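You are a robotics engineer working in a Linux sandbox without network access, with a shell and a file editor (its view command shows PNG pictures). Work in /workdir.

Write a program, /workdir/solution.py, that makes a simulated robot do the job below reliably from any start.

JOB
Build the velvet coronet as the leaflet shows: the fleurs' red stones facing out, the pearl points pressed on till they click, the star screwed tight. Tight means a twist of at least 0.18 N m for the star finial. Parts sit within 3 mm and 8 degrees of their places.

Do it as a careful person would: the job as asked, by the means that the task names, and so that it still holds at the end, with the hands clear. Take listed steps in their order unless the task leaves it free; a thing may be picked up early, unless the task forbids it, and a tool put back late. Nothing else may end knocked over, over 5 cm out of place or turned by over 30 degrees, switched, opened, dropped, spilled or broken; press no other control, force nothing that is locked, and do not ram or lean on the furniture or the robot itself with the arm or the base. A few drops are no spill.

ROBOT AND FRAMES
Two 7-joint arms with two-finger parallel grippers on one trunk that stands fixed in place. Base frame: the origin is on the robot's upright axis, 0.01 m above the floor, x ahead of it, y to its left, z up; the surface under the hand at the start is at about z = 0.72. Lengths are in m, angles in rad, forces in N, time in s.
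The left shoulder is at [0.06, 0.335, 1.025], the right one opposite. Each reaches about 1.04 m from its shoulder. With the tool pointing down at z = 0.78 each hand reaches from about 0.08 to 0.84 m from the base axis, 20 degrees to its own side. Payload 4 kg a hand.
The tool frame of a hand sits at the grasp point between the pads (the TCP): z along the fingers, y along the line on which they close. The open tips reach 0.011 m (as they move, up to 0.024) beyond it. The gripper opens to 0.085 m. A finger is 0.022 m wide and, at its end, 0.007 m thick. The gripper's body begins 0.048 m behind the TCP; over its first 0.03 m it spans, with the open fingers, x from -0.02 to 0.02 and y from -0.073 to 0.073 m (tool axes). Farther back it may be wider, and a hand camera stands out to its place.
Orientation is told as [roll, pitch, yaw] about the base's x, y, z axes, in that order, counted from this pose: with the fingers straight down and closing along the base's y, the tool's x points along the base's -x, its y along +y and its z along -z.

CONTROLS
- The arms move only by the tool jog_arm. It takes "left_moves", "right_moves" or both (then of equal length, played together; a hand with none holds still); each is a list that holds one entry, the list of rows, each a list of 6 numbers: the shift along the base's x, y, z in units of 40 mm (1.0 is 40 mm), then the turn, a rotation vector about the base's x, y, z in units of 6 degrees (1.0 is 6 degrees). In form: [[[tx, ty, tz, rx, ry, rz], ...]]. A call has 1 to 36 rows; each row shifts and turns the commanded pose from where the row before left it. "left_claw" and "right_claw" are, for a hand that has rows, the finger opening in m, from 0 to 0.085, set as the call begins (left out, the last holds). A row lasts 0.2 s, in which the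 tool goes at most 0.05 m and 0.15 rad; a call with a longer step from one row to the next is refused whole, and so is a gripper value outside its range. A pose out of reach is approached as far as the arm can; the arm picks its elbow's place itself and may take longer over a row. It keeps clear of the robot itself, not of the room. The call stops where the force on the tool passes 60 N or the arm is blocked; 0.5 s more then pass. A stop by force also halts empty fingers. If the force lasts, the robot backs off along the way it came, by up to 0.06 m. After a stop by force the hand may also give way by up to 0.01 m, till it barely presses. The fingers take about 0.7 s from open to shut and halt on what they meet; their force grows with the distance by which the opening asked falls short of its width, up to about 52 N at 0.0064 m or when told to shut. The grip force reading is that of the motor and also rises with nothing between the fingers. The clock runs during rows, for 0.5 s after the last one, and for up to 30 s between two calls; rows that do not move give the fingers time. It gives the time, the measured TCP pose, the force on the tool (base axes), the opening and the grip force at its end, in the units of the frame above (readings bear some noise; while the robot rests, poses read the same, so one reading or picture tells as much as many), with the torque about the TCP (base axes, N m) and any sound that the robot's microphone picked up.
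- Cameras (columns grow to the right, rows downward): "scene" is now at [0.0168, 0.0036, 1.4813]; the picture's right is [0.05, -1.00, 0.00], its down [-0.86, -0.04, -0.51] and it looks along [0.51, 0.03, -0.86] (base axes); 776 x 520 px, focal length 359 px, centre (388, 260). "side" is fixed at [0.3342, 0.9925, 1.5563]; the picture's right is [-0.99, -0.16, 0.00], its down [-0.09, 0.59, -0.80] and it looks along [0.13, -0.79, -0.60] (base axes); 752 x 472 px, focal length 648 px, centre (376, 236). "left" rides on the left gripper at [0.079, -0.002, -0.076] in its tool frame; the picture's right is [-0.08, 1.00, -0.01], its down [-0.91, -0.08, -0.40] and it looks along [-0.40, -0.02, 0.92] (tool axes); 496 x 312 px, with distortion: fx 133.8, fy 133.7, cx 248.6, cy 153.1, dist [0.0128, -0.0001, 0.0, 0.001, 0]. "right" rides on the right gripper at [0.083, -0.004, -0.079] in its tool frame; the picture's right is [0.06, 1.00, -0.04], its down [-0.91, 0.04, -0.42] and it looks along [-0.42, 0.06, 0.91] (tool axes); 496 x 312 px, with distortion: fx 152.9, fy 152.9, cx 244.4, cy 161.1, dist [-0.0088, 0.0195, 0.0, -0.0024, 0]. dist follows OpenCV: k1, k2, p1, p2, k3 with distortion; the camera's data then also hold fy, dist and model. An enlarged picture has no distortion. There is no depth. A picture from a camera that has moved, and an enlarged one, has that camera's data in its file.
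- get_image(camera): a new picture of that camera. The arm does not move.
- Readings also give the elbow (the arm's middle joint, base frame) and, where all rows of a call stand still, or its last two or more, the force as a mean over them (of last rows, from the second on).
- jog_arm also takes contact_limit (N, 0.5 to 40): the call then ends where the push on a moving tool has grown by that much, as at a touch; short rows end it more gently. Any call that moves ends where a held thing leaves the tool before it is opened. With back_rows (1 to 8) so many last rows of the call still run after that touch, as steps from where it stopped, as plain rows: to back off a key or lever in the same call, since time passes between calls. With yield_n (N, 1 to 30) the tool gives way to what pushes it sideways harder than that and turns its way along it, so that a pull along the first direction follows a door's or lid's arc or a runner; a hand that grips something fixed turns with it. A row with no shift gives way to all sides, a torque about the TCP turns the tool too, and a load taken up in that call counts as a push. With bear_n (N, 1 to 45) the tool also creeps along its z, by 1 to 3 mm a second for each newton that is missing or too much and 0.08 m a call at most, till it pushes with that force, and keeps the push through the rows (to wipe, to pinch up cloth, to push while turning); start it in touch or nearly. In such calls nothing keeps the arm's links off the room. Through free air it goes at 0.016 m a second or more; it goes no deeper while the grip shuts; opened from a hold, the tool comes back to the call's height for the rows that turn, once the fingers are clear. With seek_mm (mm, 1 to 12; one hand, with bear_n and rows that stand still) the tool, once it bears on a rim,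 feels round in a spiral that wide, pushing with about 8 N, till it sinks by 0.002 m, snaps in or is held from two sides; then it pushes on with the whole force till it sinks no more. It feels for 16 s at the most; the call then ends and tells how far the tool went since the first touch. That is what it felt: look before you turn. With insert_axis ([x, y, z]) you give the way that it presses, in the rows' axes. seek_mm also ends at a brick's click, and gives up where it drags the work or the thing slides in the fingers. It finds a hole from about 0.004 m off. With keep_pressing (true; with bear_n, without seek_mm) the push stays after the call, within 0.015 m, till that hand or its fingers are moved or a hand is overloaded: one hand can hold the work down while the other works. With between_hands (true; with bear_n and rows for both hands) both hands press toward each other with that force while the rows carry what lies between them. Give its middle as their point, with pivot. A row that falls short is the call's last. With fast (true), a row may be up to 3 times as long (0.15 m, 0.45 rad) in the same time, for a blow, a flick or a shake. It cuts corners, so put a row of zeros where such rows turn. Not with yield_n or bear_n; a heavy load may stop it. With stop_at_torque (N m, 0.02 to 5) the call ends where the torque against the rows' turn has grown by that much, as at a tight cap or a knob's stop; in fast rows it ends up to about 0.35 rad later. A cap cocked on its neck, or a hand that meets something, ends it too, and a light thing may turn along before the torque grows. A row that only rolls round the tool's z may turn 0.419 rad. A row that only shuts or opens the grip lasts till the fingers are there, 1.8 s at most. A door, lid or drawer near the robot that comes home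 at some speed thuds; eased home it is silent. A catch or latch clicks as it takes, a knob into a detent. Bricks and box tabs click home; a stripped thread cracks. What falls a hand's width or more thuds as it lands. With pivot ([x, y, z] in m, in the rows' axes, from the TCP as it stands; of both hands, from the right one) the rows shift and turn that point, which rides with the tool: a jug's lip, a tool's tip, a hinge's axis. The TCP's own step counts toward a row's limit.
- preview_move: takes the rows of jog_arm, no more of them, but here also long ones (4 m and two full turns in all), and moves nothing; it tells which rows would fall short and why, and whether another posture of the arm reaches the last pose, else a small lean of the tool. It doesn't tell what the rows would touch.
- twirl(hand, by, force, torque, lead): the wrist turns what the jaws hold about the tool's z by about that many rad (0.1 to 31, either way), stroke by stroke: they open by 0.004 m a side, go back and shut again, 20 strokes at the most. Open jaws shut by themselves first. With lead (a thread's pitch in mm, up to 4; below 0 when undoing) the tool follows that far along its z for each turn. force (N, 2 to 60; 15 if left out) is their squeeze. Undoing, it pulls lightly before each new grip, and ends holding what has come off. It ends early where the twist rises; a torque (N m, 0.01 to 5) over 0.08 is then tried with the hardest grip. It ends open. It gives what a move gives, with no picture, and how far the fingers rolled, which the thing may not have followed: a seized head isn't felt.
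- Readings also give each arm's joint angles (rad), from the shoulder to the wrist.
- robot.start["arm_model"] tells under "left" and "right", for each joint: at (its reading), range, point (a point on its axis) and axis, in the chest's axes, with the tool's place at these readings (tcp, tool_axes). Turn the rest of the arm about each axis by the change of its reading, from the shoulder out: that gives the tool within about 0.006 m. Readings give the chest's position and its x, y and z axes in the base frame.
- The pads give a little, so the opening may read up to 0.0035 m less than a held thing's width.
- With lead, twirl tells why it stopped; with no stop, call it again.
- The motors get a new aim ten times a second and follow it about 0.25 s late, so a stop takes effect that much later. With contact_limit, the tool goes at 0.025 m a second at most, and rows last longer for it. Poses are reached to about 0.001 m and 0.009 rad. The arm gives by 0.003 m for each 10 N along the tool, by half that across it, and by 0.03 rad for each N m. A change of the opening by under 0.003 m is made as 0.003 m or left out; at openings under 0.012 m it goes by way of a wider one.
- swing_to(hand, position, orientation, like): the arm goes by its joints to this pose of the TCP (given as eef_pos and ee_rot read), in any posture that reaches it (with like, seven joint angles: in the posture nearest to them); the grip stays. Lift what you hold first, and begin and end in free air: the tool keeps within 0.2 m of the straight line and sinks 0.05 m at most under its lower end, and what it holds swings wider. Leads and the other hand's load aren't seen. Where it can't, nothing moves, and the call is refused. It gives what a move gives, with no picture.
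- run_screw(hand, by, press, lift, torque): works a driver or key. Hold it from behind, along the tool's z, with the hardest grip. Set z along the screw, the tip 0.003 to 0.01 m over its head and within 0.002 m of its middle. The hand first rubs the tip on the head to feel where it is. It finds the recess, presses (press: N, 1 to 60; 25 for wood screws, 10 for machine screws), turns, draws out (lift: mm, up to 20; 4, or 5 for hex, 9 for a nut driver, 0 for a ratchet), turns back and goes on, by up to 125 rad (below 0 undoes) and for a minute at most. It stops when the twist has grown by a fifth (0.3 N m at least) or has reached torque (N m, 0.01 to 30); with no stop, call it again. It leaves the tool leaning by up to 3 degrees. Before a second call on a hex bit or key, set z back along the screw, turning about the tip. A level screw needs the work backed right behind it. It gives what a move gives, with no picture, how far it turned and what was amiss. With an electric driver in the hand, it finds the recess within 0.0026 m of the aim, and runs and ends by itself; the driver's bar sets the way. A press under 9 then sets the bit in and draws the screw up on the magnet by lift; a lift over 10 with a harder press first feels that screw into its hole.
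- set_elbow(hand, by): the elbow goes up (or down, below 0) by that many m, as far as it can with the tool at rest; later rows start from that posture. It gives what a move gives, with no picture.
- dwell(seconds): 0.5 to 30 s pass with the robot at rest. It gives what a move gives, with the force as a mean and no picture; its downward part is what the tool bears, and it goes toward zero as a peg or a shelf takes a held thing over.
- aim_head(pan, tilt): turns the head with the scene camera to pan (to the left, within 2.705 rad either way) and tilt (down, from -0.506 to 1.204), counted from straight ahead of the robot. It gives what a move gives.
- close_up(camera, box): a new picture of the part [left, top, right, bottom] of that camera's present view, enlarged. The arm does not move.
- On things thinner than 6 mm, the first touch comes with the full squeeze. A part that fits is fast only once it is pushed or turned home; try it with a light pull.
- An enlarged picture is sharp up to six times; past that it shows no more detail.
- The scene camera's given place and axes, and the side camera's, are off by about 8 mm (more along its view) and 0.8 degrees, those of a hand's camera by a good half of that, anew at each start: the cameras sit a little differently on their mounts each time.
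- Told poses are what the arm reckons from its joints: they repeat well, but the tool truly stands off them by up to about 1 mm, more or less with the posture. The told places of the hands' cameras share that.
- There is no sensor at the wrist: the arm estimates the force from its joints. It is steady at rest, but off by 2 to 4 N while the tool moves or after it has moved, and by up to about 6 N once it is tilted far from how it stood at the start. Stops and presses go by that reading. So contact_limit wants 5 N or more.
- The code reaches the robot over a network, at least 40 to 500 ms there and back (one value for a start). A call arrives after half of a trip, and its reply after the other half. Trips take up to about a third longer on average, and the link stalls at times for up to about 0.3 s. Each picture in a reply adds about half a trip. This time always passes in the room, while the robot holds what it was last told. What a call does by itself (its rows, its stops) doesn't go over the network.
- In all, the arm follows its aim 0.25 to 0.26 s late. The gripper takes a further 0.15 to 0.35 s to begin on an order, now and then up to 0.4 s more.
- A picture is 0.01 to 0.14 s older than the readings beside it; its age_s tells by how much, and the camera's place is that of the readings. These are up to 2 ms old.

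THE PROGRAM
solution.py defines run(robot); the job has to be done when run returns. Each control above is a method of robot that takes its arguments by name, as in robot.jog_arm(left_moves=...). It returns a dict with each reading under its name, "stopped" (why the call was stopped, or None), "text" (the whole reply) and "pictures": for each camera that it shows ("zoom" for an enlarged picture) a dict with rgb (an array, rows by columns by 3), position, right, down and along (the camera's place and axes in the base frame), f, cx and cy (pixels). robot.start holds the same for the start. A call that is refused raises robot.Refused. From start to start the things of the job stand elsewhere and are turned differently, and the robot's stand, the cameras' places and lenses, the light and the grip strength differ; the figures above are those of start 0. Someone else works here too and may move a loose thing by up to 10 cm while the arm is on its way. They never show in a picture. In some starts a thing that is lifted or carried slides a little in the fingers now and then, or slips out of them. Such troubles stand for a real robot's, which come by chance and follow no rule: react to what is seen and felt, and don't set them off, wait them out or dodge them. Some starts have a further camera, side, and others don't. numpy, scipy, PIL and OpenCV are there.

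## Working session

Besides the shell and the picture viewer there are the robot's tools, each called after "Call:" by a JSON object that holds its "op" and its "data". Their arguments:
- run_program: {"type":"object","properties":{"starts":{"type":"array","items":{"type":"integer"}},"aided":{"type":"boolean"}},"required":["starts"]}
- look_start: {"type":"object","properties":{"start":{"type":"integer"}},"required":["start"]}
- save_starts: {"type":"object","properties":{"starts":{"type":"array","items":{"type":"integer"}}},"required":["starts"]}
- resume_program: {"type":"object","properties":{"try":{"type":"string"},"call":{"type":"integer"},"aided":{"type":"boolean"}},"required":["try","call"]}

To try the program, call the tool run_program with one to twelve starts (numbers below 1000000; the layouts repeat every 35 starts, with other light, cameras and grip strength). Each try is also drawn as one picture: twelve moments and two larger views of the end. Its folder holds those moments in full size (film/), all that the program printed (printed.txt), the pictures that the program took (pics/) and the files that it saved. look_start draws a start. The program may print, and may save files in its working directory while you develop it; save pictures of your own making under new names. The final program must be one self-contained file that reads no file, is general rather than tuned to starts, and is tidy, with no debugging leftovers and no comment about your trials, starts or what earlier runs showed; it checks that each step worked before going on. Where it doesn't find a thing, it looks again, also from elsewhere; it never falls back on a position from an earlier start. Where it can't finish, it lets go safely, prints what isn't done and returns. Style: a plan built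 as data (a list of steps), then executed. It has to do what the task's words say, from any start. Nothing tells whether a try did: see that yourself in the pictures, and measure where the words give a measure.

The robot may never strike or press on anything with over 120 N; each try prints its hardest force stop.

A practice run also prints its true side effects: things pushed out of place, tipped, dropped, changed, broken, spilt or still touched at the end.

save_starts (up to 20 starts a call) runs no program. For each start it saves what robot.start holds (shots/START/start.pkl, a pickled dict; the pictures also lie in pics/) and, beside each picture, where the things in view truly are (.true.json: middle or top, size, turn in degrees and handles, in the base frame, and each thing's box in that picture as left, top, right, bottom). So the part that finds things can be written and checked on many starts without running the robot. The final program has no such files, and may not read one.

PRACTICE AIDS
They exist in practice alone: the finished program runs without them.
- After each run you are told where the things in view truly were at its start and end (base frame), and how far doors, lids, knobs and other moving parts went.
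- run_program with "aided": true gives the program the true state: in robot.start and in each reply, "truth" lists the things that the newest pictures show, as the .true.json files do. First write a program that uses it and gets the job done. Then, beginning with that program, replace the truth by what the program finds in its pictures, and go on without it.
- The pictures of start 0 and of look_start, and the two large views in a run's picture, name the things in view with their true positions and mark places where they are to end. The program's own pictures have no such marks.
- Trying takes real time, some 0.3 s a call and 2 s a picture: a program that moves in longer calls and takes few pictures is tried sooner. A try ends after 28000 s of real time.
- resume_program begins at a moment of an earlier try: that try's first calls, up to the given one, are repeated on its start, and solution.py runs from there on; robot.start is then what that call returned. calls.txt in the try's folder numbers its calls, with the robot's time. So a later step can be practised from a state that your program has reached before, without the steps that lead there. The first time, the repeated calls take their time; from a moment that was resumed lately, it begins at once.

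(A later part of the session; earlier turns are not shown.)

View /workdir/view/a.png

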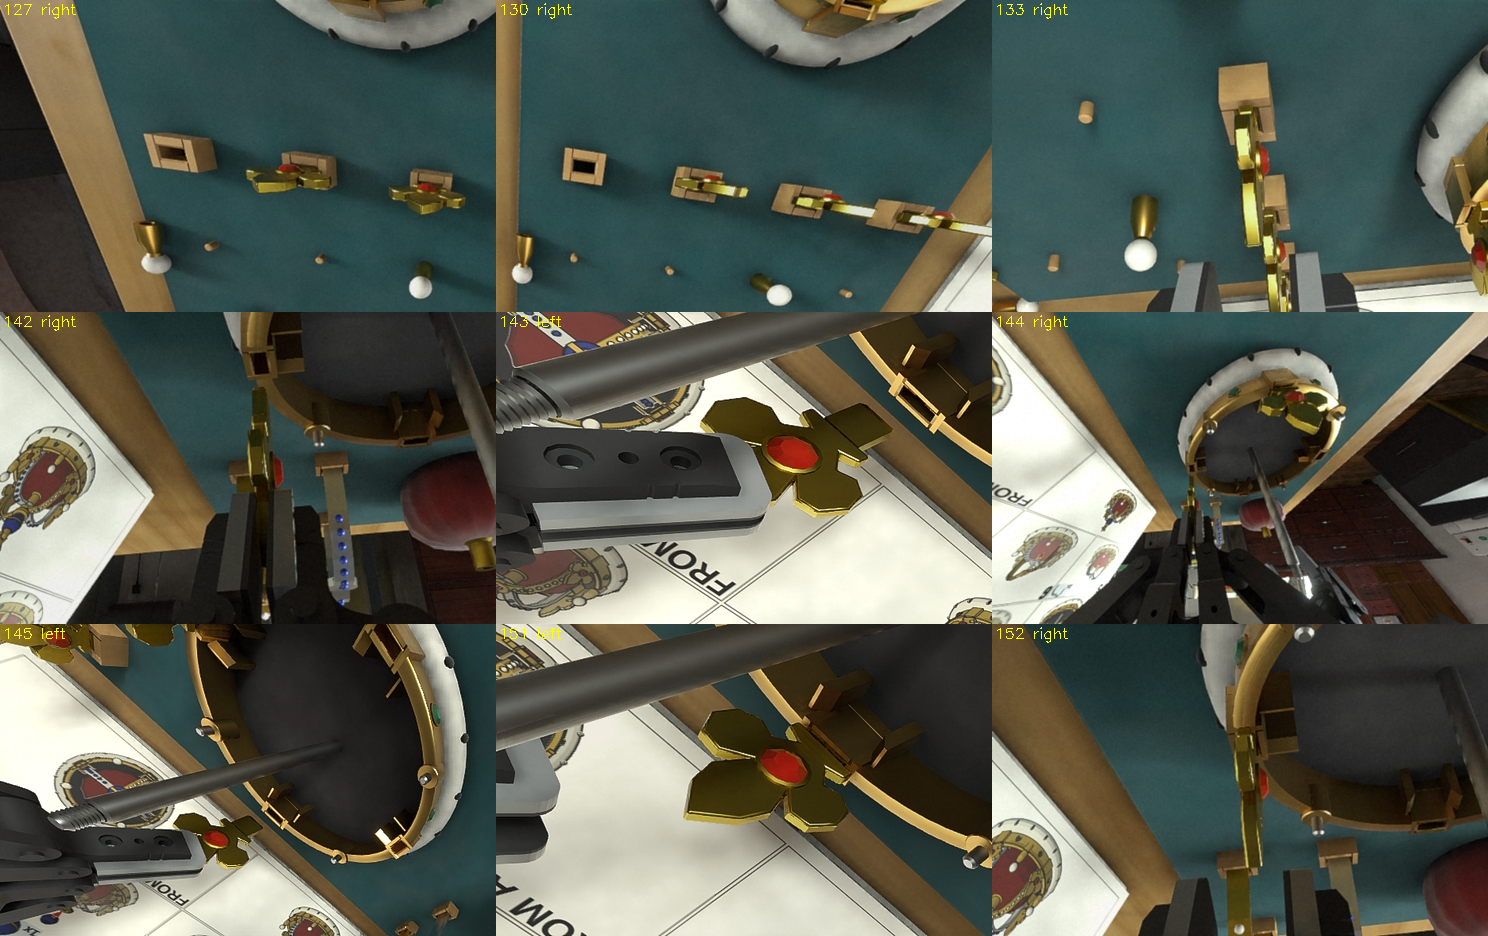

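```bash
cd /workdir && wc -l src/* && cat src/b_vision.py
```

```text
   103 src/a_geom.py
   402 src/b_vision.py
   166 src/c_models.py
   268 src/d_rig.py
   178 src/e_parts.py
   130 src/f_bench.py
   196 src/g_motion.py
   166 src/h_setup.py
   193 src/i_sight.py
   182 src/j_plan.py
   412 src/k_work.py
  2396 total


# ---------------------------------------------------------------- solids and outlines

class Solid:
    """A convex piece of a model, which is a list of these. One that is not edged only hides others."""

    def __init__(self, points, paint, edged=True):
        self.points = np.asarray(points, float)
        self.paint = paint
        self.edged = edged
        self.centre = (self.points.min(0) + self.points.max(0)) / 2
        self.radius = length(self.points - self.centre).max()

    @cached_property
    def planes(self):
        return np.unique(ConvexHull(self.points).equations.round(7), axis=0)

    def entry(self, eye, rays):
        """How far each unit ray from the eye goes before it enters the solid."""
        result = np.full(len(rays), np.inf)
        towards = self.centre - eye
        near = np.flatnonzero(towards @ towards - (rays @ towards) ** 2 < self.radius ** 2)
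        if len(near):
            slope = rays[near] @ self.planes[:, :3].T + 1e-12
            depth = -(self.planes[:, :3] @ eye + self.planes[:, 3]) / slope
            enter = np.where(slope < 0, depth, -np.inf).max(1)
            leave = np.where(slope > 0, depth, np.inf).min(1)
            result[near] = np.where((enter < leave) & (enter > 0), enter, np.inf)
        return result

    def rim(self, eye, step):
        """Even steps round the silhouette: the two corners of each and the share between them."""
        rays = self.points - eye
        ahead = unit(self.centre - eye)
        right = unit(np.cross(ahead, (0.36, 0.48, 0.8)))
        flat = rays @ np.c_[right, np.cross(ahead, right)] / (rays @ ahead)[:, None]
        flat *= length(self.centre - eye) / step
        first = cv2.convexHull(flat.astype(np.float32), returnPoints=False)[:, 0]
        second = np.roll(first, -1)
        sides = length(flat[second] - flat[first]) + 1e-9
        ends = np.cumsum(sides)
        count = max(int(ends[-1]), 6)
        along = (np.arange(count) + 0.5) * ends[-1] / count
        side = np.searchsorted(ends, along)
        return first[side], second[side], 1 - (ends[side] - along) / sides[side]


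def hidden(points, eye, solids):
    """For each point, whether one of the solids lies between it and the eye."""
    rays, depth = unit(points - eye), length(points - eye)
    return np.min([depth, *(solid.entry(eye, rays) for solid in solids)], 0) < depth


@dataclass
class Outline:
    """Points on the visible edges of a model, with their directions and the paint inside."""
    points: np.ndarray
    tangents: np.ndarray
    paints: np.ndarray

    def part(self, keep):
        return Outline(self.points[keep], self.tangents[keep], self.paints[keep])


def outline(model, eye, step):
    """The edges between different paints, seen from an eye in the model's frame."""
    points, tangents, owners = [], [], []
    for index, solid in enumerate(model):
        if not solid.edged:
            continue
        first, second, share = solid.rim(eye, step)
        side = solid.points[second] - solid.points[first]
        points.append(solid.points[first] + side * share[:, None])
        tangents.append(unit(side))
        owners.append(np.full(len(share), index))
    points, tangents, owners = map(np.concatenate, (points, tangents, owners))
    paints = np.array([solid.paint for solid in model])[owners]
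    beside = points + 0.15 * MM * unit(np.cross(tangents, points - eye))
    rays, depth = unit(beside - eye), length(beside - eye)
    seen = np.ones(len(points), bool)
    for index, solid in enumerate(model):
        test = np.flatnonzero(seen & (owners != index))
        limit = np.where(paints[test] == solid.paint, np.inf, depth[test])
        seen[test] = solid.entry(eye, rays[test]) >= limit
    return Outline(points, tangents, paints).part(seen)


# ---------------------------------------------------------------- pictures

def goldenness(rgb):
    r, g, b = np.moveaxis(rgb + 6, -1, 0)
    return np.maximum(ramp(np.minimum(r, 1.3 * g) / b, 1.05, 1.6), 0.6 * ramp(np.minimum(r, g), 235, 255))


def likeness(paint, colours):
    """How well a view's colours match a paint, from 0 to 1."""
    r, g, b = np.moveaxis(colours[..., :3] + 6, -1, 0)
    low, high = np.minimum(np.minimum(r, g), b), np.maximum(np.maximum(r, g), b)
    if paint == "gold":
        return colours[..., 3]
    if paint in ("white", "fur"):
        return ramp(low / high, 0.55, 0.72) * ramp(low, 50, 100)
    if paint == "steel":
        return ramp(low / high, 0.5, 0.75)
    if paint == "blue":
        return ramp(b / np.maximum(r, g), 1.25, 1.6)
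    if paint == "red":
        return ramp(r / g, 1.7, 2.4) * ramp(b / g, 0.45, 0.7)
    if paint == "bare":
        return 1 - likeness("red", colours)
    if paint == "velvet":
        return ramp(r / g, 1.0, 1.3) * ramp(b / g, 0.7, 0.85)
    if paint == "wood":
        return ramp(r / b, 1.1, 1.3)
    if paint == "felt":
        return ramp(np.minimum(g, 1.15 * b) / r, 1.1, 1.25) * ramp(b / g, 1.6, 1.4)
    return np.ones(r.shape, np.float32)


def contrast(change, level):
    """Strength of a colour change; a change of hue counts more than one of shade."""
    relative = change / (level + 0.5 * level.mean(-1, keepdims=True) + 20)
    return 2 * relative - relative.mean(-1, keepdims=True)


def hue_change(tones):
    return length(tones - 0.8 * tones.mean(-1, keepdims=True))


def pieced(pictures):
    """Joins enlarged pictures that a camera took from one place, and evens out their exposure."""
    zooms = np.array([[pictures[0]["f"] / picture["f"]] for picture in pictures])
    middles = zooms * [(picture["cx"], picture["cy"]) for picture in pictures]
    middle, shape = middles.max(0), pictures[0]["rgb"].shape[:2]
    size = tuple(int(side) for side in (middle - middles + zooms * shape[::-1]).max(0))
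    weight = np.outer(*(np.minimum(np.arange(1, side + 1), np.arange(side, 0, -1)) for side in shape))[..., None]
    total = np.zeros((*size[::-1], 4), np.float32)
    for picture, zoom, own in zip(pictures, zooms, middles):
        piece = cv2.warpAffine(np.dstack([picture["rgb"] * weight, weight]).astype(np.float32),
                               np.c_[zoom * np.eye(2), middle - own + (zoom - 1) / 2], size)
        seam = (total[..., 3] > 0.5) & (piece[..., 3] > 0.5)
        if seam.any():
            before, now = (np.mean(sums[seam, :3] / sums[seam, 3:], 0) + 1 for sums in (total, piece))
            piece[..., :3] *= before / now
        total += piece
    return {**pictures[0], "rgb": total[..., :3] / (total[..., 3:] + 1e-6), "cx": middle[0], "cy": middle[1]}


class View:
    """A picture with its camera's pose, and the solids (in the base frame) that may hide things.

    Its colours have four channels: red, green, blue and goldenness.
    """

    def __init__(self, picture, blinds=()):
        rgb = np.asarray(picture["rgb"], np.float32)
        self.size = np.array(rgb.shape[1::-1])
        self.colours = np.dstack([rgb, goldenness(rgb)])
        self.f = picture["f"]
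        self.middle = np.array([picture["cx"], picture["cy"]]) - 0.5
        axes = np.array([picture["right"], picture["down"], picture["along"]]).T
        self.told = pose(picture["position"], Rotation.from_matrix(axes).as_matrix())
        self.pose = self.told
        self.blinds = list(blinds)

    def pixels(self, local):
        return local[..., :2] / np.maximum(local[..., 2:], 1e-3) * self.f + self.middle

    def project(self, points):
        return self.pixels(apply(inverse(self.pose), points))

    def on_level(self, pixels, z):
        """The points at height z that these pixels show."""
        flat = (np.atleast_2d(pixels) - self.middle) / self.f
        rays = np.c_[flat, np.ones(len(flat))] @ self.pose[:3, :3].T
        return self.pose[:3, 3] + rays * ((z - self.pose[2, 3]) / rays[:, 2:])

    def grain(self, point):
        """The size of a pixel at a point."""
        return length(point - self.pose[:3, 3]) / self.f

    def sample(self, pixels):
        return cv2.remap(self.colours, pixels.astype(np.float32), None, cv2.INTER_LINEAR,
                         borderMode=cv2.BORDER_REPLICATE)

    def against(self, spots):
        """How each pixel's tone differs from that of a ground on which most of these points lie."""
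        tones = np.log(cv2.GaussianBlur(self.colours[..., :3], (0, 0), 0.8) + 12)
        ground = np.median(np.log(self.sample(self.project(spots)[None])[0, :, :3] + 12), axis=0)
        step = int(4 * MM / self.grain(spots.mean(0))) + 1
        for width in (0.2, 0.12, 0.08):
            weights = np.exp(-(hue_change(tones[::step, ::step] - ground) / width) ** 2)[..., None] + 1e-9
            sums = cv2.GaussianBlur(np.dstack([tones[::step, ::step] * weights, weights]), (0, 0), 6)
            ground = sums[..., :3] / sums[..., 3:]
        return tones - cv2.resize(ground, self.size)

    def learn_grounds(self, wood, felt, board):
        """Takes account of wood that looks golden and of gold that mirrors the felt, given points on each."""
        on_felt = np.zeros(self.size[::-1], np.uint8)
        board = board[apply(inverse(self.pose), board)[:, 2] > 0.02]
        on_felt = cv2.fillConvexPoly(on_felt, cv2.convexHull(self.project(board).astype(np.int32)), 1) > 0
        if len(wood) > 60:
            self.colours[..., 3] *= np.maximum(on_felt, ramp(hue_change(self.against(wood)), 0.03, 0.18))
        if len(felt) > 60:
            red, _, blue = np.moveaxis(self.against(felt), -1, 0)
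            mirrored = on_felt * ramp(red - blue, 0.1, 0.35) * ramp(blue, 0.1, -0.15)
            self.colours[..., 3] = np.maximum(self.colours[..., 3], 0.85 * mirrored)

    def shows(self, points):
        pixels = self.project(points)
        return np.all((pixels > 2) & (pixels < self.size - 3), axis=1) & ~hidden(points, self.pose[:3, 3], self.blinds)


class Edges:
    """The edges that a picture shows along the normals of a model's outline."""

    def __init__(self, model, view, local, reach, spacing=3.0):
        eye = inverse(local)[:3, 3]
        centre = np.mean([solid.centre for solid in model], axis=0)
        self.view = view
        self.grain = length(eye - centre) / view.f
        whole = outline(model, eye, spacing * self.grain)
        self.line = whole.part(view.shows(apply(view.pose @ local, whole.points)))
        self.share = len(self.line.points) / max(len(whole.points), 1)
        self.origin = view.pixels(apply(local, self.line.points))
        along = unit(view.pixels(apply(local, self.line.points + 1e-5 * self.line.tangents)) - self.origin)
        self.normal = along[:, ::-1] * (1, -1)
        span = int(min(reach / self.grain, 60)) + 6
        steps = np.arange(-span, span + 1.0)
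        self.offset = np.zeros((len(along), len(steps) - 6))
        self.quality = self.offset.copy()
        if len(along):
            self.scan(steps, along)

    def scan(self, steps, along):
        lines = self.origin[:, None] + steps[:, None] * self.normal[:, None]
        before, on, after = (self.view.sample(lines + side * along[:, None]) for side in (-1, 0, 1))
        profile = ndimage.gaussian_filter1d((before + on + after) / 3, 0.6, axis=1)
        change = np.gradient(profile[..., :3], axis=1) * 2
        steep = length(change)
        inner, peak, outer = steep[:, 2:-4], steep[:, 3:-3], steep[:, 4:-2]
        crest = (peak > inner) & (peak >= outer)
        self.offset = steps[3:-3] + np.where(crest, (outer - inner) / (4 * peak - 2 * inner - 2 * outer + 1e-6), 0)
        strength = length(contrast(change, profile[..., :3]))[:, 3:-3]
        square = peak ** 2 / (peak ** 2 + 3 * length((after - before)[:, 3:-3, :3]) ** 2 + 1e-6)
        match = np.ones_like(peak)
        for paint in np.unique(self.line.paints):
            rows = self.line.paints == paint
            like = likeness(paint, profile[rows])
            match[rows] = (0.15 + 0.85 * like[:, :-6]) * (1 - 0.45 * like[:, 6:])
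        self.quality = crest * square * match * strength ** 2 / (strength ** 2 + 0.12 ** 2)

    def travel(self, local):
        """How far the outline's points go along their normals with the model at another pose."""
        return ((self.view.pixels(apply(local, self.line.points)) - self.origin) * self.normal).sum(1)

    def pull(self, travel, blur):
        """For each point, the way to the edges near it, and how much that counts."""
        gap = self.offset - travel[:, None]
        weight = self.quality ** 2 * np.exp(-0.5 * (gap / blur) ** 2)
        total = weight.sum(1)
        return (weight * gap).sum(1) / (total + 1e-9), total / (total + 0.1)

    def support(self, local, blur=1.2):
        gap = self.offset - self.travel(local)[:, None]
        return (self.quality * np.exp(-0.5 * (gap / max(blur, 0.35 * MM / self.grain)) ** 2)).max(1)


@dataclass
class Fit:
    values: np.ndarray
    spread: np.ndarray
    scores: list
    shares: list

    @property
    def score(self):
        return np.dot(self.scores, self.shares) / (np.sum(self.shares) + 1e-9)


def fit(terms, doubt, reach, start=None, spacing=3.0):
    """Finds the values that lay outlines on the edges in pictures.

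    A term is a model, a view and a function from the values to the model's pose
    in that camera. doubt is how far each value may be from zero, and reach how
    far the outlines may be off at first.
    """
    doubt = np.asarray(doubt, float)
    values = np.zeros(len(doubt)) if start is None else np.array(start, float)
    probes = np.eye(len(doubt)) * 1e-5
    rounds = max(2, int(np.log2(reach / (0.25 * MM))) + 1)
    for width in reach * 0.5 ** np.arange(rounds):
        linear = []
        for model, view, place in terms:
            edges = Edges(model, view, place(values), 1.3 * width, spacing)
            linear.append((edges, np.stack([edges.travel(place(values + probe)) for probe in probes], 1) / 1e-5))
        step = np.zeros(len(doubt))
        for share in np.geomspace(0.6, 0.3, 6):
            stiffness, force = np.diag(doubt ** -2), -(values + step) / doubt ** 2
            for edges, slopes in linear:
                blur = max(share * width / edges.grain, 1.0)
                gap, weight = edges.pull(slopes @ step, blur)
                weighted = slopes.T * weight / (1 + 0.1 * blur ** 2)
                stiffness += weighted @ slopes
                force += weighted @ gap
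            step += np.linalg.solve(stiffness, force)
        values += step
    supports = [edges.support(place(values)) for (edges, _), (_, _, place) in zip(linear, terms)]
    return Fit(values, np.sqrt(np.diag(np.linalg.inv(stiffness))),
               [support.sum() / max(len(support), 1) for support in supports],
               [edges.share for edges, _ in linear])


def paintwork(model, view, frame):
    """For each of the model's paints in sight, how well the picture's colours match it."""
    eye = apply(inverse(frame), view.pose[:3, 3])
    targets = np.concatenate([solid.centre + share * (solid.points[::len(solid.points) // 12 + 1] - solid.centre)
                              for solid in model for share in (0.4, 0.75)])
    rays = unit(targets[view.shows(apply(frame, targets))] - eye)
    paints = np.array([solid.paint for solid in model])[np.argmin([solid.entry(eye, rays) for solid in model], 0)]
    if not len(rays):
        return []
    colours = view.sample(view.project(apply(frame, eye + rays))[None])[0]
    return [likeness(paint, colours[paints == paint]).mean()
            for paint in set(paints) - {"hole"} if (paints == paint).sum() >= 5]


class Chart:
    """A view drawn on the x-y plane of a frame, on which outlines are slid about to find things."""
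    DIRECTIONS = 16

    def __init__(self, view, frame, low, high, cell):
        self.view, self.frame, self.low, self.cell = view, frame, np.asarray(low, float), cell
        self.eye = apply(inverse(frame), view.pose[:3, 3])
        xs, ys = np.meshgrid(np.arange(low[0], high[0], cell), np.arange(low[1], high[1], cell))
        spots = apply(frame, np.dstack([xs, ys, 0 * xs]))
        blur = max(0.4 * cell / view.grain(spots.mean((0, 1))), 0.3)
        self.colours = cv2.remap(cv2.GaussianBlur(view.colours, (0, 0), blur), view.project(spots).astype(np.float32),
                                 None, cv2.INTER_LINEAR, borderMode=cv2.BORDER_REPLICATE)
        smooth = cv2.GaussianBlur(self.colours[..., :3], (0, 0), 0.7)
        dx, dy = (contrast(cv2.Sobel(smooth, -1, *order) / 4, smooth) for order in ((1, 0), (0, 1)))
        self.tensor = (dx * dx).sum(2), (dx * dy).sum(2), (dy * dy).sum(2)
        self.open = np.ones(xs.shape, np.uint8)
        self.layers = {}

    def cells(self, points):
        """Where points, given in the chart's frame, appear on it."""
        flat = self.eye[:2] + (points - self.eye)[..., :2] * self.eye[2] / (self.eye[2] - points[..., 2:])
        return np.rint((flat - self.low) / self.cell).astype(np.int32)

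    def cover(self, model, frame):
        """Leaves out of the search what a known thing accounts for."""
        for solid in model:
            corners = self.cells(apply(inverse(self.frame) @ frame, solid.points))
            cv2.fillConvexPoly(self.open, cv2.convexHull(corners), 0)
        self.layers = {}

    def openness(self, points):
        columns, rows = np.clip(self.cells(apply(inverse(self.frame), points)), 0, np.flip(self.open.shape) - 1).T
        return self.open[rows, columns].mean()

    def layer(self, paint):
        """For each outward direction, how strongly the paint has such an edge near each cell."""
        if paint not in self.layers:
            xx, xy, yy = self.tensor
            like = likeness(paint, self.colours) * self.open
            self.layers[paint] = np.zeros((self.DIRECTIONS, *like.shape), np.uint8)
            for index in range(self.DIRECTIONS):
                x, y = (float(part) for part in turn(z=2 * np.pi * index / self.DIRECTIONS)[:2, 0])
                across = x * x * xx + 2 * x * y * xy + y * y * yy
                edge = across ** 2 / ((across + 0.12 ** 2) * (3 * (xx + yy) - 2 * across + 1e-6))
                inside, outside = (np.roll(like, (round(way * y), round(way * x)), (0, 1)) for way in (2, -2))
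                match = (0.1 * self.open + 0.9 * inside) * (1 - 0.45 * outside)
                spread = (85 * edge * match).astype(np.uint8)
                for shape in (cv2.MORPH_RECT, cv2.MORPH_CROSS, cv2.MORPH_RECT):
                    spread = cv2.dilate(spread, cv2.getStructuringElement(shape, (3, 3)))
                    self.layers[paint][index] += spread
        return self.layers[paint]

    def slide(self, line, local, reach, count=1):
        """The best scores and poses of an outline that is slid about the pose local in the chart's frame."""
        points, tangents = apply(local, line.points), line.tangents @ local[:3, :3].T
        out = np.cross(tangents, points - self.eye)
        directions = np.rint(np.arctan2(out[:, 1], out[:, 0]) * self.DIRECTIONS / (2 * np.pi)).astype(int)
        enlarged = self.eye[2] / (self.eye[2] - points[:, 2].mean())
        half = int(reach * enlarged / self.cell) + 1
        side = 2 * half + 1
        corners = self.cells(points) - half
        within = np.all((corners >= 0) & (corners + side <= self.open.shape[::-1]), axis=1)
        total = np.zeros((side, side), np.uint16)
        for paint in np.unique(line.paints):
            rows = within & (line.paints == paint)
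            windows = np.lib.stride_tricks.sliding_window_view(self.layer(paint), (side, side), (1, 2))
            total += windows[directions[rows], corners[rows, 1], corners[rows, 0]].sum(0, dtype=np.uint16)
        found = []
        for _ in range(count):
            _, best, _, spot = cv2.minMaxLoc(total)
            way = (np.array(spot) - half) * self.cell / enlarged
            found.append((best / 255 / len(points), self.frame @ shift(*way) @ local))
            cv2.circle(total, spot, int(12 * MM / self.cell), 0, -1)
        return found
```

```bash
cd /workdir && cat src/i_sight.py
```

```text
# ---------------------------------------------------------------- finding the parts

CONVINCING = 0.17
FROM_AFAR = (3 * MM, 3 * MM, MM, 0.03, 0.03, 0.25)
FROM_NEAR = (3 * MM, 3 * MM, 3 * MM, 0.15, 0.15, 0.25)
IN_FINGERS = (3 * MM, 0.5 * MM, 3 * MM, 0.02, 0.2, 0.02)
IN_PLACE = (0.5 * MM, 0.5 * MM, 0.5 * MM, 0.015, 0.015, 0.015)


class Sight:
    """Keeps the bench's knowledge in step with what the cameras show."""

    def __init__(self, rig, bench):
        self.rig, self.bench = rig, bench
        self.mirages = []

    def screened(self, view, thing=None):
        """The view with all other known things as blinds."""
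        view = copy.copy(view)
        view.blinds = view.blinds + placed(self.bench.board.pose, self.bench.stands.model) + self.bench.blinds(thing)
        return view

    def learn_grounds(self, view):
        bench = self.bench
        pixels = np.array(list(itertools.product(*(np.linspace(4, side - 5, 40) for side in view.size))))
        spots = view.on_level(pixels, bench.board.position[2])
        spots = spots[bench.on_table(spots) & self.screened(view).shows(spots)]
        view.learn_grounds(spots[~bench.on_felt(spots, 6 * MM)], spots[bench.on_felt(spots)],
                           apply(bench.board.pose, bench.board_cloud))
        return view

    def chart(self, view, frame, low, high, cell, sought=None):
        """A chart with the known things left out, all but the band's base, on which a part may have fallen."""
        chart = Chart(view, frame, low, high, cell)
        for thing in self.bench.known(sought):
            chart.cover([solid for solid in thing.kind.model if solid.paint != "fur"], thing.pose)
        return chart

    def settled(self, kind, frame, view):
        """The pose moved along the line of sight till the part rests on what is under it."""
        ray = frame[:3, 3] - view.pose[:3, 3]
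        for _ in range(2):
            corners = apply(frame, kind.corners)
            frame = pose(ray / ray[2] * (self.bench.level(corners) - corners[:, 2]).max()) @ frame
        return frame

    @staticmethod
    def judged(kind, views, guess, doubt, axes=np.eye(4)):
        """How convincingly the views show a part near a guessed pose, and its pose."""
        frame, result = fit_pose(kind.model, views, guess, doubt, doubt[0], 4, axes)
        matches = [match for view in views for match in paintwork(kind.model, view, frame)]
        return result.score * np.mean(matches or 0) * ramp(max(result.shares), 0, 0.4), frame

    def judged_both_ways(self, kind, views, guess, doubt, axes=np.eye(4)):
        """The same, but a part with a front and a back may turn out to face the other way."""
        usual = self.judged(kind, views, guess, doubt, axes)
        turned = self.judged(kind, views, guess @ turn(z=np.pi), doubt, axes) if kind.folds == 1 else usual
        return turned if turned[0] > 1.3 * usual[0] else usual

    def ranked(self, kind, views, guesses, doubt, count=2, axes=np.eye(4)):
        """The merits and poses that fits from these guesses lead to; the best few are jolted and fitted again."""
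        found = sorted((self.judged(kind, views, guess, doubt, axes) for guess in guesses), key=first, reverse=True)
        jolts = [along(axes, side * six) for six in np.diag(doubt) for side in (-1, 1)
                 if six[:3].sum() > 2 * MM or six[3:].sum() > 0.1]
        for index in range(min(count, len(found))):
            merit = 0
            while found[index][0] > merit + 0.02:
                merit, frame = found[index]
                found[index] = max([found[index], *(self.judged(kind, views, moved(frame, jolt), doubt, axes)
                                                    for jolt in jolts)], key=first)
        return sorted(found, key=first, reverse=True)

    def guesses(self, kind, chart, spots, reach, rests, count):
        """The likeliest poses round these spots of a chart, only a few in any one place."""
        starts = [shift(*spot) @ rest for spot in spots for rest in rests]
        found = [entry for start in starts
                 for entry in chart.slide(kind.outline(apply(inverse(start), chart.eye)), start, reach, 2)]
        chosen = []
        for _, frame in sorted(found, key=first, reverse=True):
            rivals = [other for other in chosen if length((other - frame)[:2, 3]) < 0.8 * kind.radius]
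            new = len(rivals) < 3 and all(kind.error(other, frame)[1] > 25 * DEG for other in rivals)
            if new and self.bench.on_table(frame[:3, 3]):
                chosen.append(frame)
            if len(chosen) == count:
                break
        return [self.settled(kind, frame, chart.view) for frame in chosen]

    def claim(self, kind, chart, guesses):
        """Gives the best of these poses to the parts of that kind that are still missing."""
        view, missing = self.screened(chart.view), self.bench.missing(kind)
        for merit, frame in self.ranked(kind, [view], guesses, FROM_AFAR, len(missing) + 2):
            doubts = sum(other is kind and length(spot - frame[:3, 3]) < 0.02 for other, spot in self.mirages)
            plausible = doubts < 2 and self.bench.on_table(frame[:3, 3]) and not self.bench.in_wall(frame[:3, 3])
            if missing and merit > CONVINCING and plausible and chart.openness(apply(frame, kind.cloud)) > 0.55:
                missing.pop().put(self.settled(kind, frame, view))
                chart.cover(kind.model, frame)

    def is_gone(self, part, view):
        """Whether a part's place is in plain view, and the part is not there."""
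        view = self.screened(view, part)
        return (view.shows(apply(part.pose, part.kind.cloud)).mean() > 0.6
                and self.judged(part.kind, [view], part.pose, FROM_AFAR)[0] < CONVINCING)

    def survey(self, view):
        """Finds the loose parts that a view of the bench shows, the large kinds first."""
        bench = self.bench
        for part in bench.loose():
            if part.known and self.is_gone(part, view):
                part.put(None)
        chart = self.chart(view, bench.board.pose, (-0.56, -0.3), (0.56, 0.38), 0.9 * MM)
        spots = np.array(list(itertools.product(np.linspace(-0.36, 0.36, 7), np.linspace(-0.165, 0.195, 4), (0,))))
        spots = spots[view.shows(apply(bench.board.pose, spots))]
        for kind in bench.kinds.values():
            for rests in (kind.rests, kind.rests + kind.falls):
                if bench.missing(kind):
                    count = 3 * len(bench.missing(kind)) + 9
                    self.claim(kind, chart, self.guesses(kind, chart, spots, 0.062, rests, count) + bench.homes(kind))
            if bench.homes(kind):
                chart.cover(bench.stands.model, bench.board.pose)

    def inspect(self, part, views, least=CONVINCING):
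        """Finds a loose part in close views, or forgets its place if it is not there."""
        kind, span = part.kind, 1.8 * part.kind.radius + 0.03
        ground = shift(*part.position[:2], self.bench.level(part.position))
        charts = [self.chart(view, ground, [-span] * 2, [span] * 2, kind.radius / 35, part) for view in views]
        guesses = [part.pose @ turn(y=pitch * DEG) @ turn(z=yaw * DEG) for pitch in range(0, 360, 72) for yaw in (0, 180)]
        guesses += [guess for chart in charts for guess in self.guesses(kind, chart, [(0, 0)], 0.025,
                                                                        kind.rests + kind.falls, 5)]
        found = [(merit - 3 * length(frame[:3, 3] - part.position), frame)
                 for merit, frame in self.ranked(kind, [self.screened(view, part) for view in views], guesses, FROM_NEAR)
                 if all(length(frame[:3, 3] - other.position) > 9 * MM for other in self.bench.known(part))
                 and not self.bench.in_wall(frame[:3, 3])]
        merit, frame = max(found, key=first, default=(0, None))
        if merit < least:
            self.mirages.append((kind, part.position))
        part.put(frame if merit >= least else None)

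    def confirm(self, part, views):
        """Refines a part's pose with one more view, the last. If that shows the place, the part must still be there."""
        views = [self.screened(view, part) for view in views]
        frame = self.judged(part.kind, views, part.pose, FROM_NEAR)[1]
        shown = views[-1].shows(apply(part.pose, part.kind.cloud)).mean() > 0.25
        if shown and self.judged(part.kind, views[-1:], frame, IN_PLACE)[0] < 0.7 * CONVINCING:
            raise Trouble(f"the {part.kind.name} is no longer where it was")
        part.put(part.kind.nearest(frame, part.pose), part.carrier)

    def measure(self, arm, views):
        """Finds how the load sits in the fingers; a view from the side comes last."""
        part, kind = arm.load, arm.load.kind
        views = [self.screened(view, part) for view in views]
        plane = pose(part.position, views[-1].pose[:3, :3]) @ DOWN
        chart = Chart(views[-1], plane, [-2 * kind.radius - 0.02] * 2, [2 * kind.radius + 0.02] * 2, kind.radius / 45)
        starts = [inverse(plane) @ moved(part.pose, along(arm.pose, (0, 0, 0, 0, pitch * DEG, 0)))
                  for pitch in range(-40, 41, 8)]
        found = sorted((chart.slide(kind.outline(apply(inverse(start), chart.eye)), start, 0.015)[0]
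                        for start in starts), key=first, reverse=True)
        eye = views[-1].pose[:3, 3]
        guesses = [pose((frame[:3, 3] - eye) * ((part.position - frame[:3, 3]) @ arm.pose[:3, 1])
                        / ((frame[:3, 3] - eye) @ arm.pose[:3, 1])) @ frame for _, frame in found[:3]]
        usual = self.judged_both_ways(kind, views, part.pose, np.multiply(IN_FINGERS, 0.6), arm.pose)
        slid = self.ranked(kind, views, guesses, IN_FINGERS, 1, arm.pose)[0]
        merit, frame = slid if slid[0] > 1.25 * usual[0] else usual
        if merit < 0.7 * CONVINCING:
            raise Trouble(f"the {kind.name} cannot be made out in the fingers")
        part.put(frame, arm)

    def follow_band(self, view):
        """Finds the band again, further afield if it is not where it was."""
        band, view = self.bench.band, self.screened(view, self.bench.band)
        frame, result = fit_pose(band.kind.model, [view], band.pose, upright(4 * MM, 1e-5, 0.05), 4 * MM)
        far, score = find_band(band.kind, view, band.pose, 0.11, yaws=np.arange(-15, 16, 5) * DEG)
        if max(score, result.score) < 0.2:
            raise Trouble("the band cannot be made out")
        band.put(far if score > result.score else frame)

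    def take_aim(self, arm):
        """Measures the load and the band against each other, with the cameras of both hands."""
        part, band = arm.load, self.bench.band
        cameras = arm.camera, arm.other.camera
        close = [camera.look(part.surroundings(8 * MM)) for camera in cameras]
        wide = [camera.look(apply(band.pose, band.kind.cloud * 1.1)) for camera in cameras]
        self.follow_band(wide[0])
        seen = fit_pose(band.kind.model, [self.screened(wide[1], band)], band.pose, upright(2 * MM, MM, 0.01), 3 * MM)[0]
        close[1].pose = band.pose @ inverse(seen) @ close[1].pose
        self.measure(arm, close)

    def sees_in_place(self, part, views):
        views = [self.screened(view, part) for view in views]
        merit, frame = self.judged_both_ways(part.kind, views, part.pose, FROM_NEAR)
        distance, angle = part.kind.error(frame, part.pose)
        return merit > 1.2 * CONVINCING and distance < 5 * MM and angle < 10 * DEG
```

```bash
cd /workdir && cat src/k_work.py
```

```text
# ---------------------------------------------------------------- handling the parts

HOVER = 0.015
THREAD, PITCH = 5.9, 0.8
TIGHT = 0.5
ROUND_THE_STAR = 0.064


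@dataclass(frozen=True)
class Step:
    """A part, its seat on the band (angle in degrees, the rest in mm), and what makes it fast there.

    level is the height of the seated part's foot, entry that at which it meets the band.
    A part that stays loose in the finished coronet is looked at once more at the end.
    """
    name: str
    angle: float
    radius: float
    level: float
    entry: float
    yaw: float = 0
    fasten: str = "leave"
    stays_loose: bool = False

    def __str__(self):
        return f"the {self.name}" + (f" at {self.angle} degrees" if self.radius else "")


class Fitter:
    """Carries out the steps."""

    def __init__(self, rig, bench, overview):
        self.rig, self.bench = rig, bench
        self.sight, self.mover = Sight(rig, bench), Mover(rig, bench)
        self.seated, self.doubted_grip = {}, None
        self.sight.survey(self.sight.learn_grounds(overview))

    def seat(self, step):
        mm, half = self.bench.mm, self.bench.kinds[step.name].half
        return (self.bench.band.pose @ turn(z=step.angle * DEG) @ shift(step.radius * mm, 0, step.level * mm + half)
                @ turn(z=step.yaw * DEG))

    def drop(self, step):
        return (step.entry - step.level) * self.bench.mm

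    def planner(self, step, part):
        return Planner(self.rig, self.bench, part, self.seat(step), self.drop(step) + HOVER)

    def holder(self):
        return next((arm for arm in self.rig.arms.values() if arm.load), None)

    def arm_near(self, point):
        return self.rig.arms["left" if point[1] > 0 else "right"]

    def stand_clear(self):
        for arm in self.rig.arms.values():
            self.mover.park(arm)

    # looking

    def overview(self):
        """A view of the whole bench, in which the band is found anew."""
        self.stand_clear()
        view = self.rig.cameras["scene"].look(survey_points(self.bench.board.pose), (3, 2))
        self.sight.follow_band(view)
        return self.sight.learn_grounds(view)

    def close_views(self, arm, point, radius, tiles=(1, 1)):
        """Two views of what is round a point, from different sides."""
        self.mover.park(arm.other)
        views = []
        for spot in self.mover.two_lookouts(arm, point, radius):
            self.mover.travel(arm, spot)
            views.append(self.sight.learn_grounds(arm.camera.look(point + ball(radius, 0, "space", 8).points, tiles)))
        return views

    def views_all_over(self):
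        """One view after the other: from the head, then from the hands over the band and along the table."""
        yield self.overview()
        grid = apply(self.bench.board.pose, list(itertools.product((0.1, -0.1, 0.3, -0.3), (0.13, -0.1), (0,))))
        for point in (self.bench.band.position, *grid):
            with suppress(Trouble):
                yield from self.close_views(self.arm_near(point), point, 0.13, (2, 2))

    def search(self, kind):
        """Looks for the missing parts of a kind till a close look has borne out each of them."""
        views = self.views_all_over()
        while (sought := self.bench.missing(kind)) and (view := next(views, None)):
            self.sight.survey(view)
            for part in (part for part in sought if part.known):
                with suppress(Trouble):
                    self.examine(part, self.arm_near(part.position))

    def choose(self, step):
        """The loose part that is easiest to take for a step, and an arm that can look at it."""
        self.search(self.bench.kinds[step.name])
        offers = [(self.planner(step, part).fetching(part.kind.standard(part.pose)), part)
                  for part in self.bench.loose(step.name) if part.known]
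        if not offers:
            raise Trouble(f"no {step.name} is to be seen")
        reach, part = min(offers, key=lambda offer: offer[0].cost)
        return part, reach.arm or self.arm_near(part.position)

    def examine(self, part, arm):
        """Looks closely at a part and at those round it."""
        views = self.close_views(arm, part.position, part.kind.radius + 0.035)
        neighbours = [other for other in self.bench.loose() if other.known and other is not part
                      and length(other.position - part.position) < 0.05
                      and any(view.shows(other.surroundings(5 * MM)).all() for view in views)]
        for thing in (part, *neighbours):
            self.sight.inspect(thing, views)
        if not part.known:
            arm.setbacks += [view.told @ inverse(arm.camera.mount) for view in views]
            raise Trouble(f"the {part.kind.name} is not where it seemed to be")
        return views

    def verify(self, step):
        """Checks that a part is in its seat: from where the hands are and, if that is not enough, closely."""
        part, reach = self.seated[step]
        glances = [arm.camera.look(part.surroundings(8 * MM)) for arm in self.rig.arms.values()]
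        if not self.sight.sees_in_place(part, glances):
            self.overview()
            views = self.close_views(reach.arm, part.position, part.kind.radius + 0.02)
            if not self.sight.sees_in_place(part, views):
                del self.seated[step]
                part.put(part.pose)
                self.sight.inspect(part, views, 2 * CONVINCING)
                raise Trouble(f"{step} is not in its place")

    def come_undone(self, steps):
        """Those of these finished steps whose parts are no longer in their seats."""
        view = self.overview()
        for step in steps:
            if not self.sight.sees_in_place(self.seated[step][0], [view]):
                with suppress(Trouble):
                    self.verify(step)
        return [step for step in steps if step not in self.seated]

    # carrying

    @staticmethod
    def close_in(reach):
        """Takes the open hand from just behind a grip to it, and shuts it."""
        arm, width = reach.arm, reach.grip.width
        arm.feel(reach.tool, step=4.5 * MM)
        if close(arm.pose, reach.tool, 2.5 * MM, 3 * DEG):
            arm.set_fingers(0)
            if max(width - 5 * MM, 0.65 * width) < arm.opening < width + 3 * MM:
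                return
        arm.setbacks.append(reach.tool)
        arm.set_fingers(reach.opening)
        arm.withdraw()
        raise Trouble("the fingers have not got hold of the part")

    def pick(self, step):
        part, looker = self.choose(step)
        views = self.examine(part, looker)
        part.put(part.kind.standard(part.pose))
        reach = self.planner(step, part).fetching(part.pose)
        if not reach:
            raise Trouble(f"there is no room to grip the {step.name}")
        arm = reach.arm
        self.mover.park(arm.other)
        self.mover.travel(arm, reach.tool @ shift(z=-BACK_OFF), opening=reach.opening)
        self.sight.confirm(part, [*views, self.sight.learn_grounds(arm.camera.look(part.surroundings(8 * MM)))])
        self.close_in(replace(reach, frame=moved(reach.frame, difference(reach.frame, part.pose) * (1, 1, 0, 0, 0, 1))))
        arm.take(part, reach.grip)
        arm.slide(shift(z=0.03) @ arm.aim, 8 * MM)

    def hand_over(self, reach):
        taker, giver = reach.arm, reach.arm.other
        part = giver.load
        self.mover.park(taker)
        self.mover.travel(giver, reach.frame @ inverse(part.local))
        self.mover.travel(taker, reach.tool @ shift(z=-BACK_OFF), opening=reach.opening)
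        self.sight.confirm(part, [arm.camera.look(part.surroundings(8 * MM)) for arm in (giver, taker)])
        self.close_in(replace(reach, frame=part.pose))
        taker.take(part, reach.grip)
        giver.load = None
        giver.set_fingers(giver.grip.width + 0.016)
        giver.withdraw()

    def lay_down(self, arm, planner):
        part = arm.load
        reach = planner.laying(arm, arm.hold, part.kind.steady)
        if reach.cost > 40:
            reach = planner.laying(arm, arm.hold, [part.kind.resting(part.pose)])
        if not reach:
            raise Trouble(f"there is no room to set the {part.kind.name} down")
        self.mover.park(arm.other)
        self.mover.travel(arm, shift(z=0.02) @ reach.tool)
        arm.feel(shift(z=-1.3 * MM) @ reach.tool)
        arm.release(reach.opening, part.pose)
        arm.withdraw()

    def bring(self, step):
        """Gets a part over its seat, in a grip that can put it there."""
        for _ in range(12):
            arm = self.holder()
            if not arm:
                self.pick(step)
                continue
            planner = self.planner(step, arm.load)
            if reach := planner.seating(arm, arm.hold):
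                self.mover.park(arm.other)
                self.mover.travel(arm, shift(z=self.drop(step) + HOVER) @ reach.tool)
                self.mover.watch(arm)
                self.sight.take_aim(arm)
                aimed = replace(reach, grip=arm.hold, frame=arm.load.kind.nearest(self.seat(step), arm.load.pose))
                if close(reach.tool, aimed.tool, 4 * MM, 5 * DEG):
                    return aimed
            elif reach := planner.handing(arm, arm.hold):
                self.hand_over(reach)
            else:
                self.lay_down(arm, planner)
        raise Trouble(f"the {step.name} cannot be brought over its place")

    def insert(self, step, reach):
        """Lowers the load till it bears on its seat. Where it catches on the way, it is tried a little aside."""
        arm, height = reach.arm, self.drop(step) + 3 * MM
        for aside in (0, *(1.6 * MM * np.exp(2j * np.pi * np.arange(6) / 6))):
            goal = shift(aside.real, aside.imag) @ reach.tool
            arm.slide(shift(z=height) @ goal, 6 * MM)
            touched = arm.feel(shift(z=-11 * MM) @ goal, 8)
            down = touched and abs(arm.pose - goal)[2, 3] < 3 * MM or self.has_clicked()
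            if down and (step.fasten != "screw" or self.start_thread(arm)):
                return
            arm.slide(shift(z=height) @ goal, 6 * MM)
        arm.setbacks.append(reach.tool)
        arm.slide(shift(z=HOVER) @ arm.aim)
        raise Trouble(f"{step} has not gone in")

    # making fast

    def leave(self, part, reach):
        if part.carrier is not self.bench.band:
            arm = part.carrier
            arm.release(reach.opening, reach.frame, self.bench.band)
            arm.withdraw()

    def has_clicked(self):
        return self.rig.has_heard("snap")

    def press(self, part, reach):
        """Presses a part down till it has clicked: in the fingers, and if that won't do, under their tips."""
        arm = reach.arm
        if arm.load:
            arm.bear(48, self.has_clicked)
            self.leave(part, reach)
        if not self.has_clicked():
            top = pose(apply(part.pose, (0, 0, part.kind.half)), reach.tool[:3, :3]) @ shift(z=-tip(0))
            self.mover.travel(arm, shift(z=0.02) @ top, opening=0)
            arm.set_fingers(0)
            arm.feel(shift(z=-8 * MM) @ top, 6, 2 * MM)
            arm.bear(52, self.has_clicked)
            arm.ease()
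            arm.slide(shift(z=0.03) @ top)
        if not self.has_clicked():
            raise Trouble("it has not clicked")

    def twist(self, arm, angle, **options):
        """Turns the tool clockwise about the post while it keeps pressing, and tells whether something stopped it."""
        post, count = pose(self.bench.band.position), int(angle / 0.14) + 1
        lean = difference(arm.pose, arm.aim)
        return arm.follow([moved(post @ turn(z=-angle * (i + 1) / count) @ inverse(post) @ arm.pose, lean)
                           for i in range(count)], pressing=True, **options)

    def start_thread(self, arm):
        """Gives the load a short turn, and tells by a light pull whether the thread has taken it."""
        arm.bear(10)
        self.twist(arm, np.clip(arm.room(arm.roll), 8 * DEG, 20 * DEG))
        spot = arm.pose
        arm.slide(shift(z=2.5 * MM) @ spot, 6 * MM, pressing=True)
        return (arm.pose - spot)[2, 3] < 1.6 * MM

    def leave_on_post(self, arm, height):
        band = self.bench.band
        arm.release(ROUND_THE_STAR, shift(*band.position[:2], height) @ turn(z=heading(arm.load.pose)), band)

    def take_on_post(self, part):
        """Grips a part from straight above with the nearer hand, with room in the wrist to turn it on."""
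        arm = self.arm_near(part.position)
        grip = min((grip for grip in part.kind.grips if grip.use == "fit"), key=lambda grip: grip.frame[2, 2])
        rooms = [arm.room(Posture(arm.hand, part.pose @ twin @ grip.frame).roll) for twin in part.kind.twins]
        part.put(part.pose @ part.kind.twins[np.argmax([room * (room < 2 * MOST_ROLL) for room in rooms])], part.carrier)
        self.mover.park(arm.other)
        self.mover.travel(arm, part.pose @ grip.frame, opening=ROUND_THE_STAR)
        self.close_in(Reach(arm, grip, part.pose, ROUND_THE_STAR))
        arm.take(part, grip)
        return arm

    def tighten(self, arm):
        """Turns on in small steps, and tells whether the load has got tight in them."""
        arm.bear(28)
        torques = [0]
        while len(torques) < 10 and np.mean(torques[-2:]) < TIGHT:
            self.twist(arm, 12 * DEG)
            torques.append(arm.reading("ft_torque")[2])
        arm.ease()
        return np.mean(torques[-2:]) >= TIGHT

    def screw(self, part, reach):
        """Screws a part down stroke by stroke, bearing on it so that the band stays put, till it is tight."""
        bottom = reach.frame[2, 3] - THREAD * self.bench.mm
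        height, snug = np.clip(part.position[2], bottom, reach.frame[2, 3]), False
        if arm := self.holder():
            self.leave_on_post(arm, height)
        for _ in range(30):
            arm = self.take_on_post(part)
            if snug and self.tighten(arm):
                return self.leave_on_post(arm, bottom)
            angle = np.clip(arm.room(arm.roll) - 0.3, 0, np.pi)
            arm.bear(20)
            snug = self.twist(arm, angle, stop_at_torque=0.25)
            height = max(height - PITCH * self.bench.mm * angle / (2 * np.pi), bottom)
            self.leave_on_post(arm, height)
        raise Trouble("it does not get tight")

    # whole steps

    def take_stock(self, step):
        """Deals with a part that a hand had when a try failed.

        A grip that fails twice is given up. A part that has slid up behind the pads is to be
        let out with the fingers wide open. One that has slipped out is looked for in its seat
        if it was over it, and else all round.
        """
        arm, seat = self.holder(), self.seat(step)
        if not arm:
            return
        self.rig.call("dwell", seconds=0.5)
        if not arm.has_lost_hold:
            arm.grip = self.doubted_grip = replace(arm.grip, use="shift" if arm.grip is self.doubted_grip else arm.grip.use)
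        elif arm.opening > 1.5 * MM:
            arm.take(arm.load, replace(arm.grip, use="shift", width=WIDE_OPEN - 0.014))
        elif length((arm.load.pose - seat)[:2, 3]) < 0.01:
            frame = pose(seat[:3, 3]) @ turn(z=heading(arm.load.pose))
            self.seated[step] = arm.load, Reach(arm, arm.grip, frame, arm.grip.width + 4 * MM)
            self.leave(*self.seated[step])
        else:
            arm.load.put(None)
            arm.load = None

    def mount(self, step):
        """Puts a part in its seat and makes it fast. Called again, it goes on from where it has got to."""
        self.take_stock(step)
        if step not in self.seated:
            reach = self.bring(step)
            self.insert(step, reach)
            self.seated[step] = reach.arm.load, reach
        elif not self.holder():
            self.verify(step)
        getattr(self, step.fasten)(*self.seated[step])
        self.verify(step)

    def let_go(self, step):
        """Leaves a part that is still held in its seat or on the felt, and takes both hands clear."""
        self.take_stock(step)
        if step in self.seated:
            self.leave(*self.seated[step])
        elif arm := self.holder():
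            self.lay_down(arm, self.planner(step, arm.load))
        self.stand_clear()

    def work_off(self, steps):
        """Carries out the steps in their order, and takes each off the list once it is done."""
        while steps:
            self.rig.start_afresh()
            try:
                persist(14, self.mount, steps[0])
            except Trouble:
                persist(3, self.let_go, steps[0])
                raise
            steps.pop(0)
        persist(3, self.stand_clear)


def persist(tries, action, *arguments):
    """Does something again till it works."""
    for _ in range(tries - 1):
        with suppress(Trouble):
            return action(*arguments)
    return action(*arguments)


# ---------------------------------------------------------------- the plan

PLAN = [
    *(Step("fleur", angle, RIM, level=25.3, entry=40.4, yaw=-90, stays_loose=True) for angle in (0, 90, 180, 270)),
    *(Step("pearl point", angle, RIM, level=42.3, entry=49.8, fasten="press") for angle in (45, 135, 225, 315)),
    Step("dome", 0, 0, level=19.2, entry=148.1),
    Step("silver arch", 0, 0, level=19.2, entry=78),
    Step("gold arch", 90, 0, level=19.2, entry=78),
    Step("collar", 0, 0, level=104.3, entry=148.1),
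    Step("orb", 0, 0, level=113.9, entry=148.1),
    Step("star", 0, 0, level=146.2, entry=148.1, fasten="screw"),
]


def run(robot):
    rig, steps = Rig(robot), list(PLAN)
    try:
        bench, overview = persist(4, take_bearings, rig, [step.name for step in steps])
        fitter = Fitter(rig, bench, overview)
        fitter.work_off(steps)
        steps = persist(3, fitter.come_undone, [step for step in PLAN if step.stays_loose])
        fitter.work_off(steps)
    except Trouble as trouble:
        print(f"Stopped: {trouble}.")
    print(f"Not done: {', '.join(map(str, steps))}." if steps else "The coronet is built.")
```

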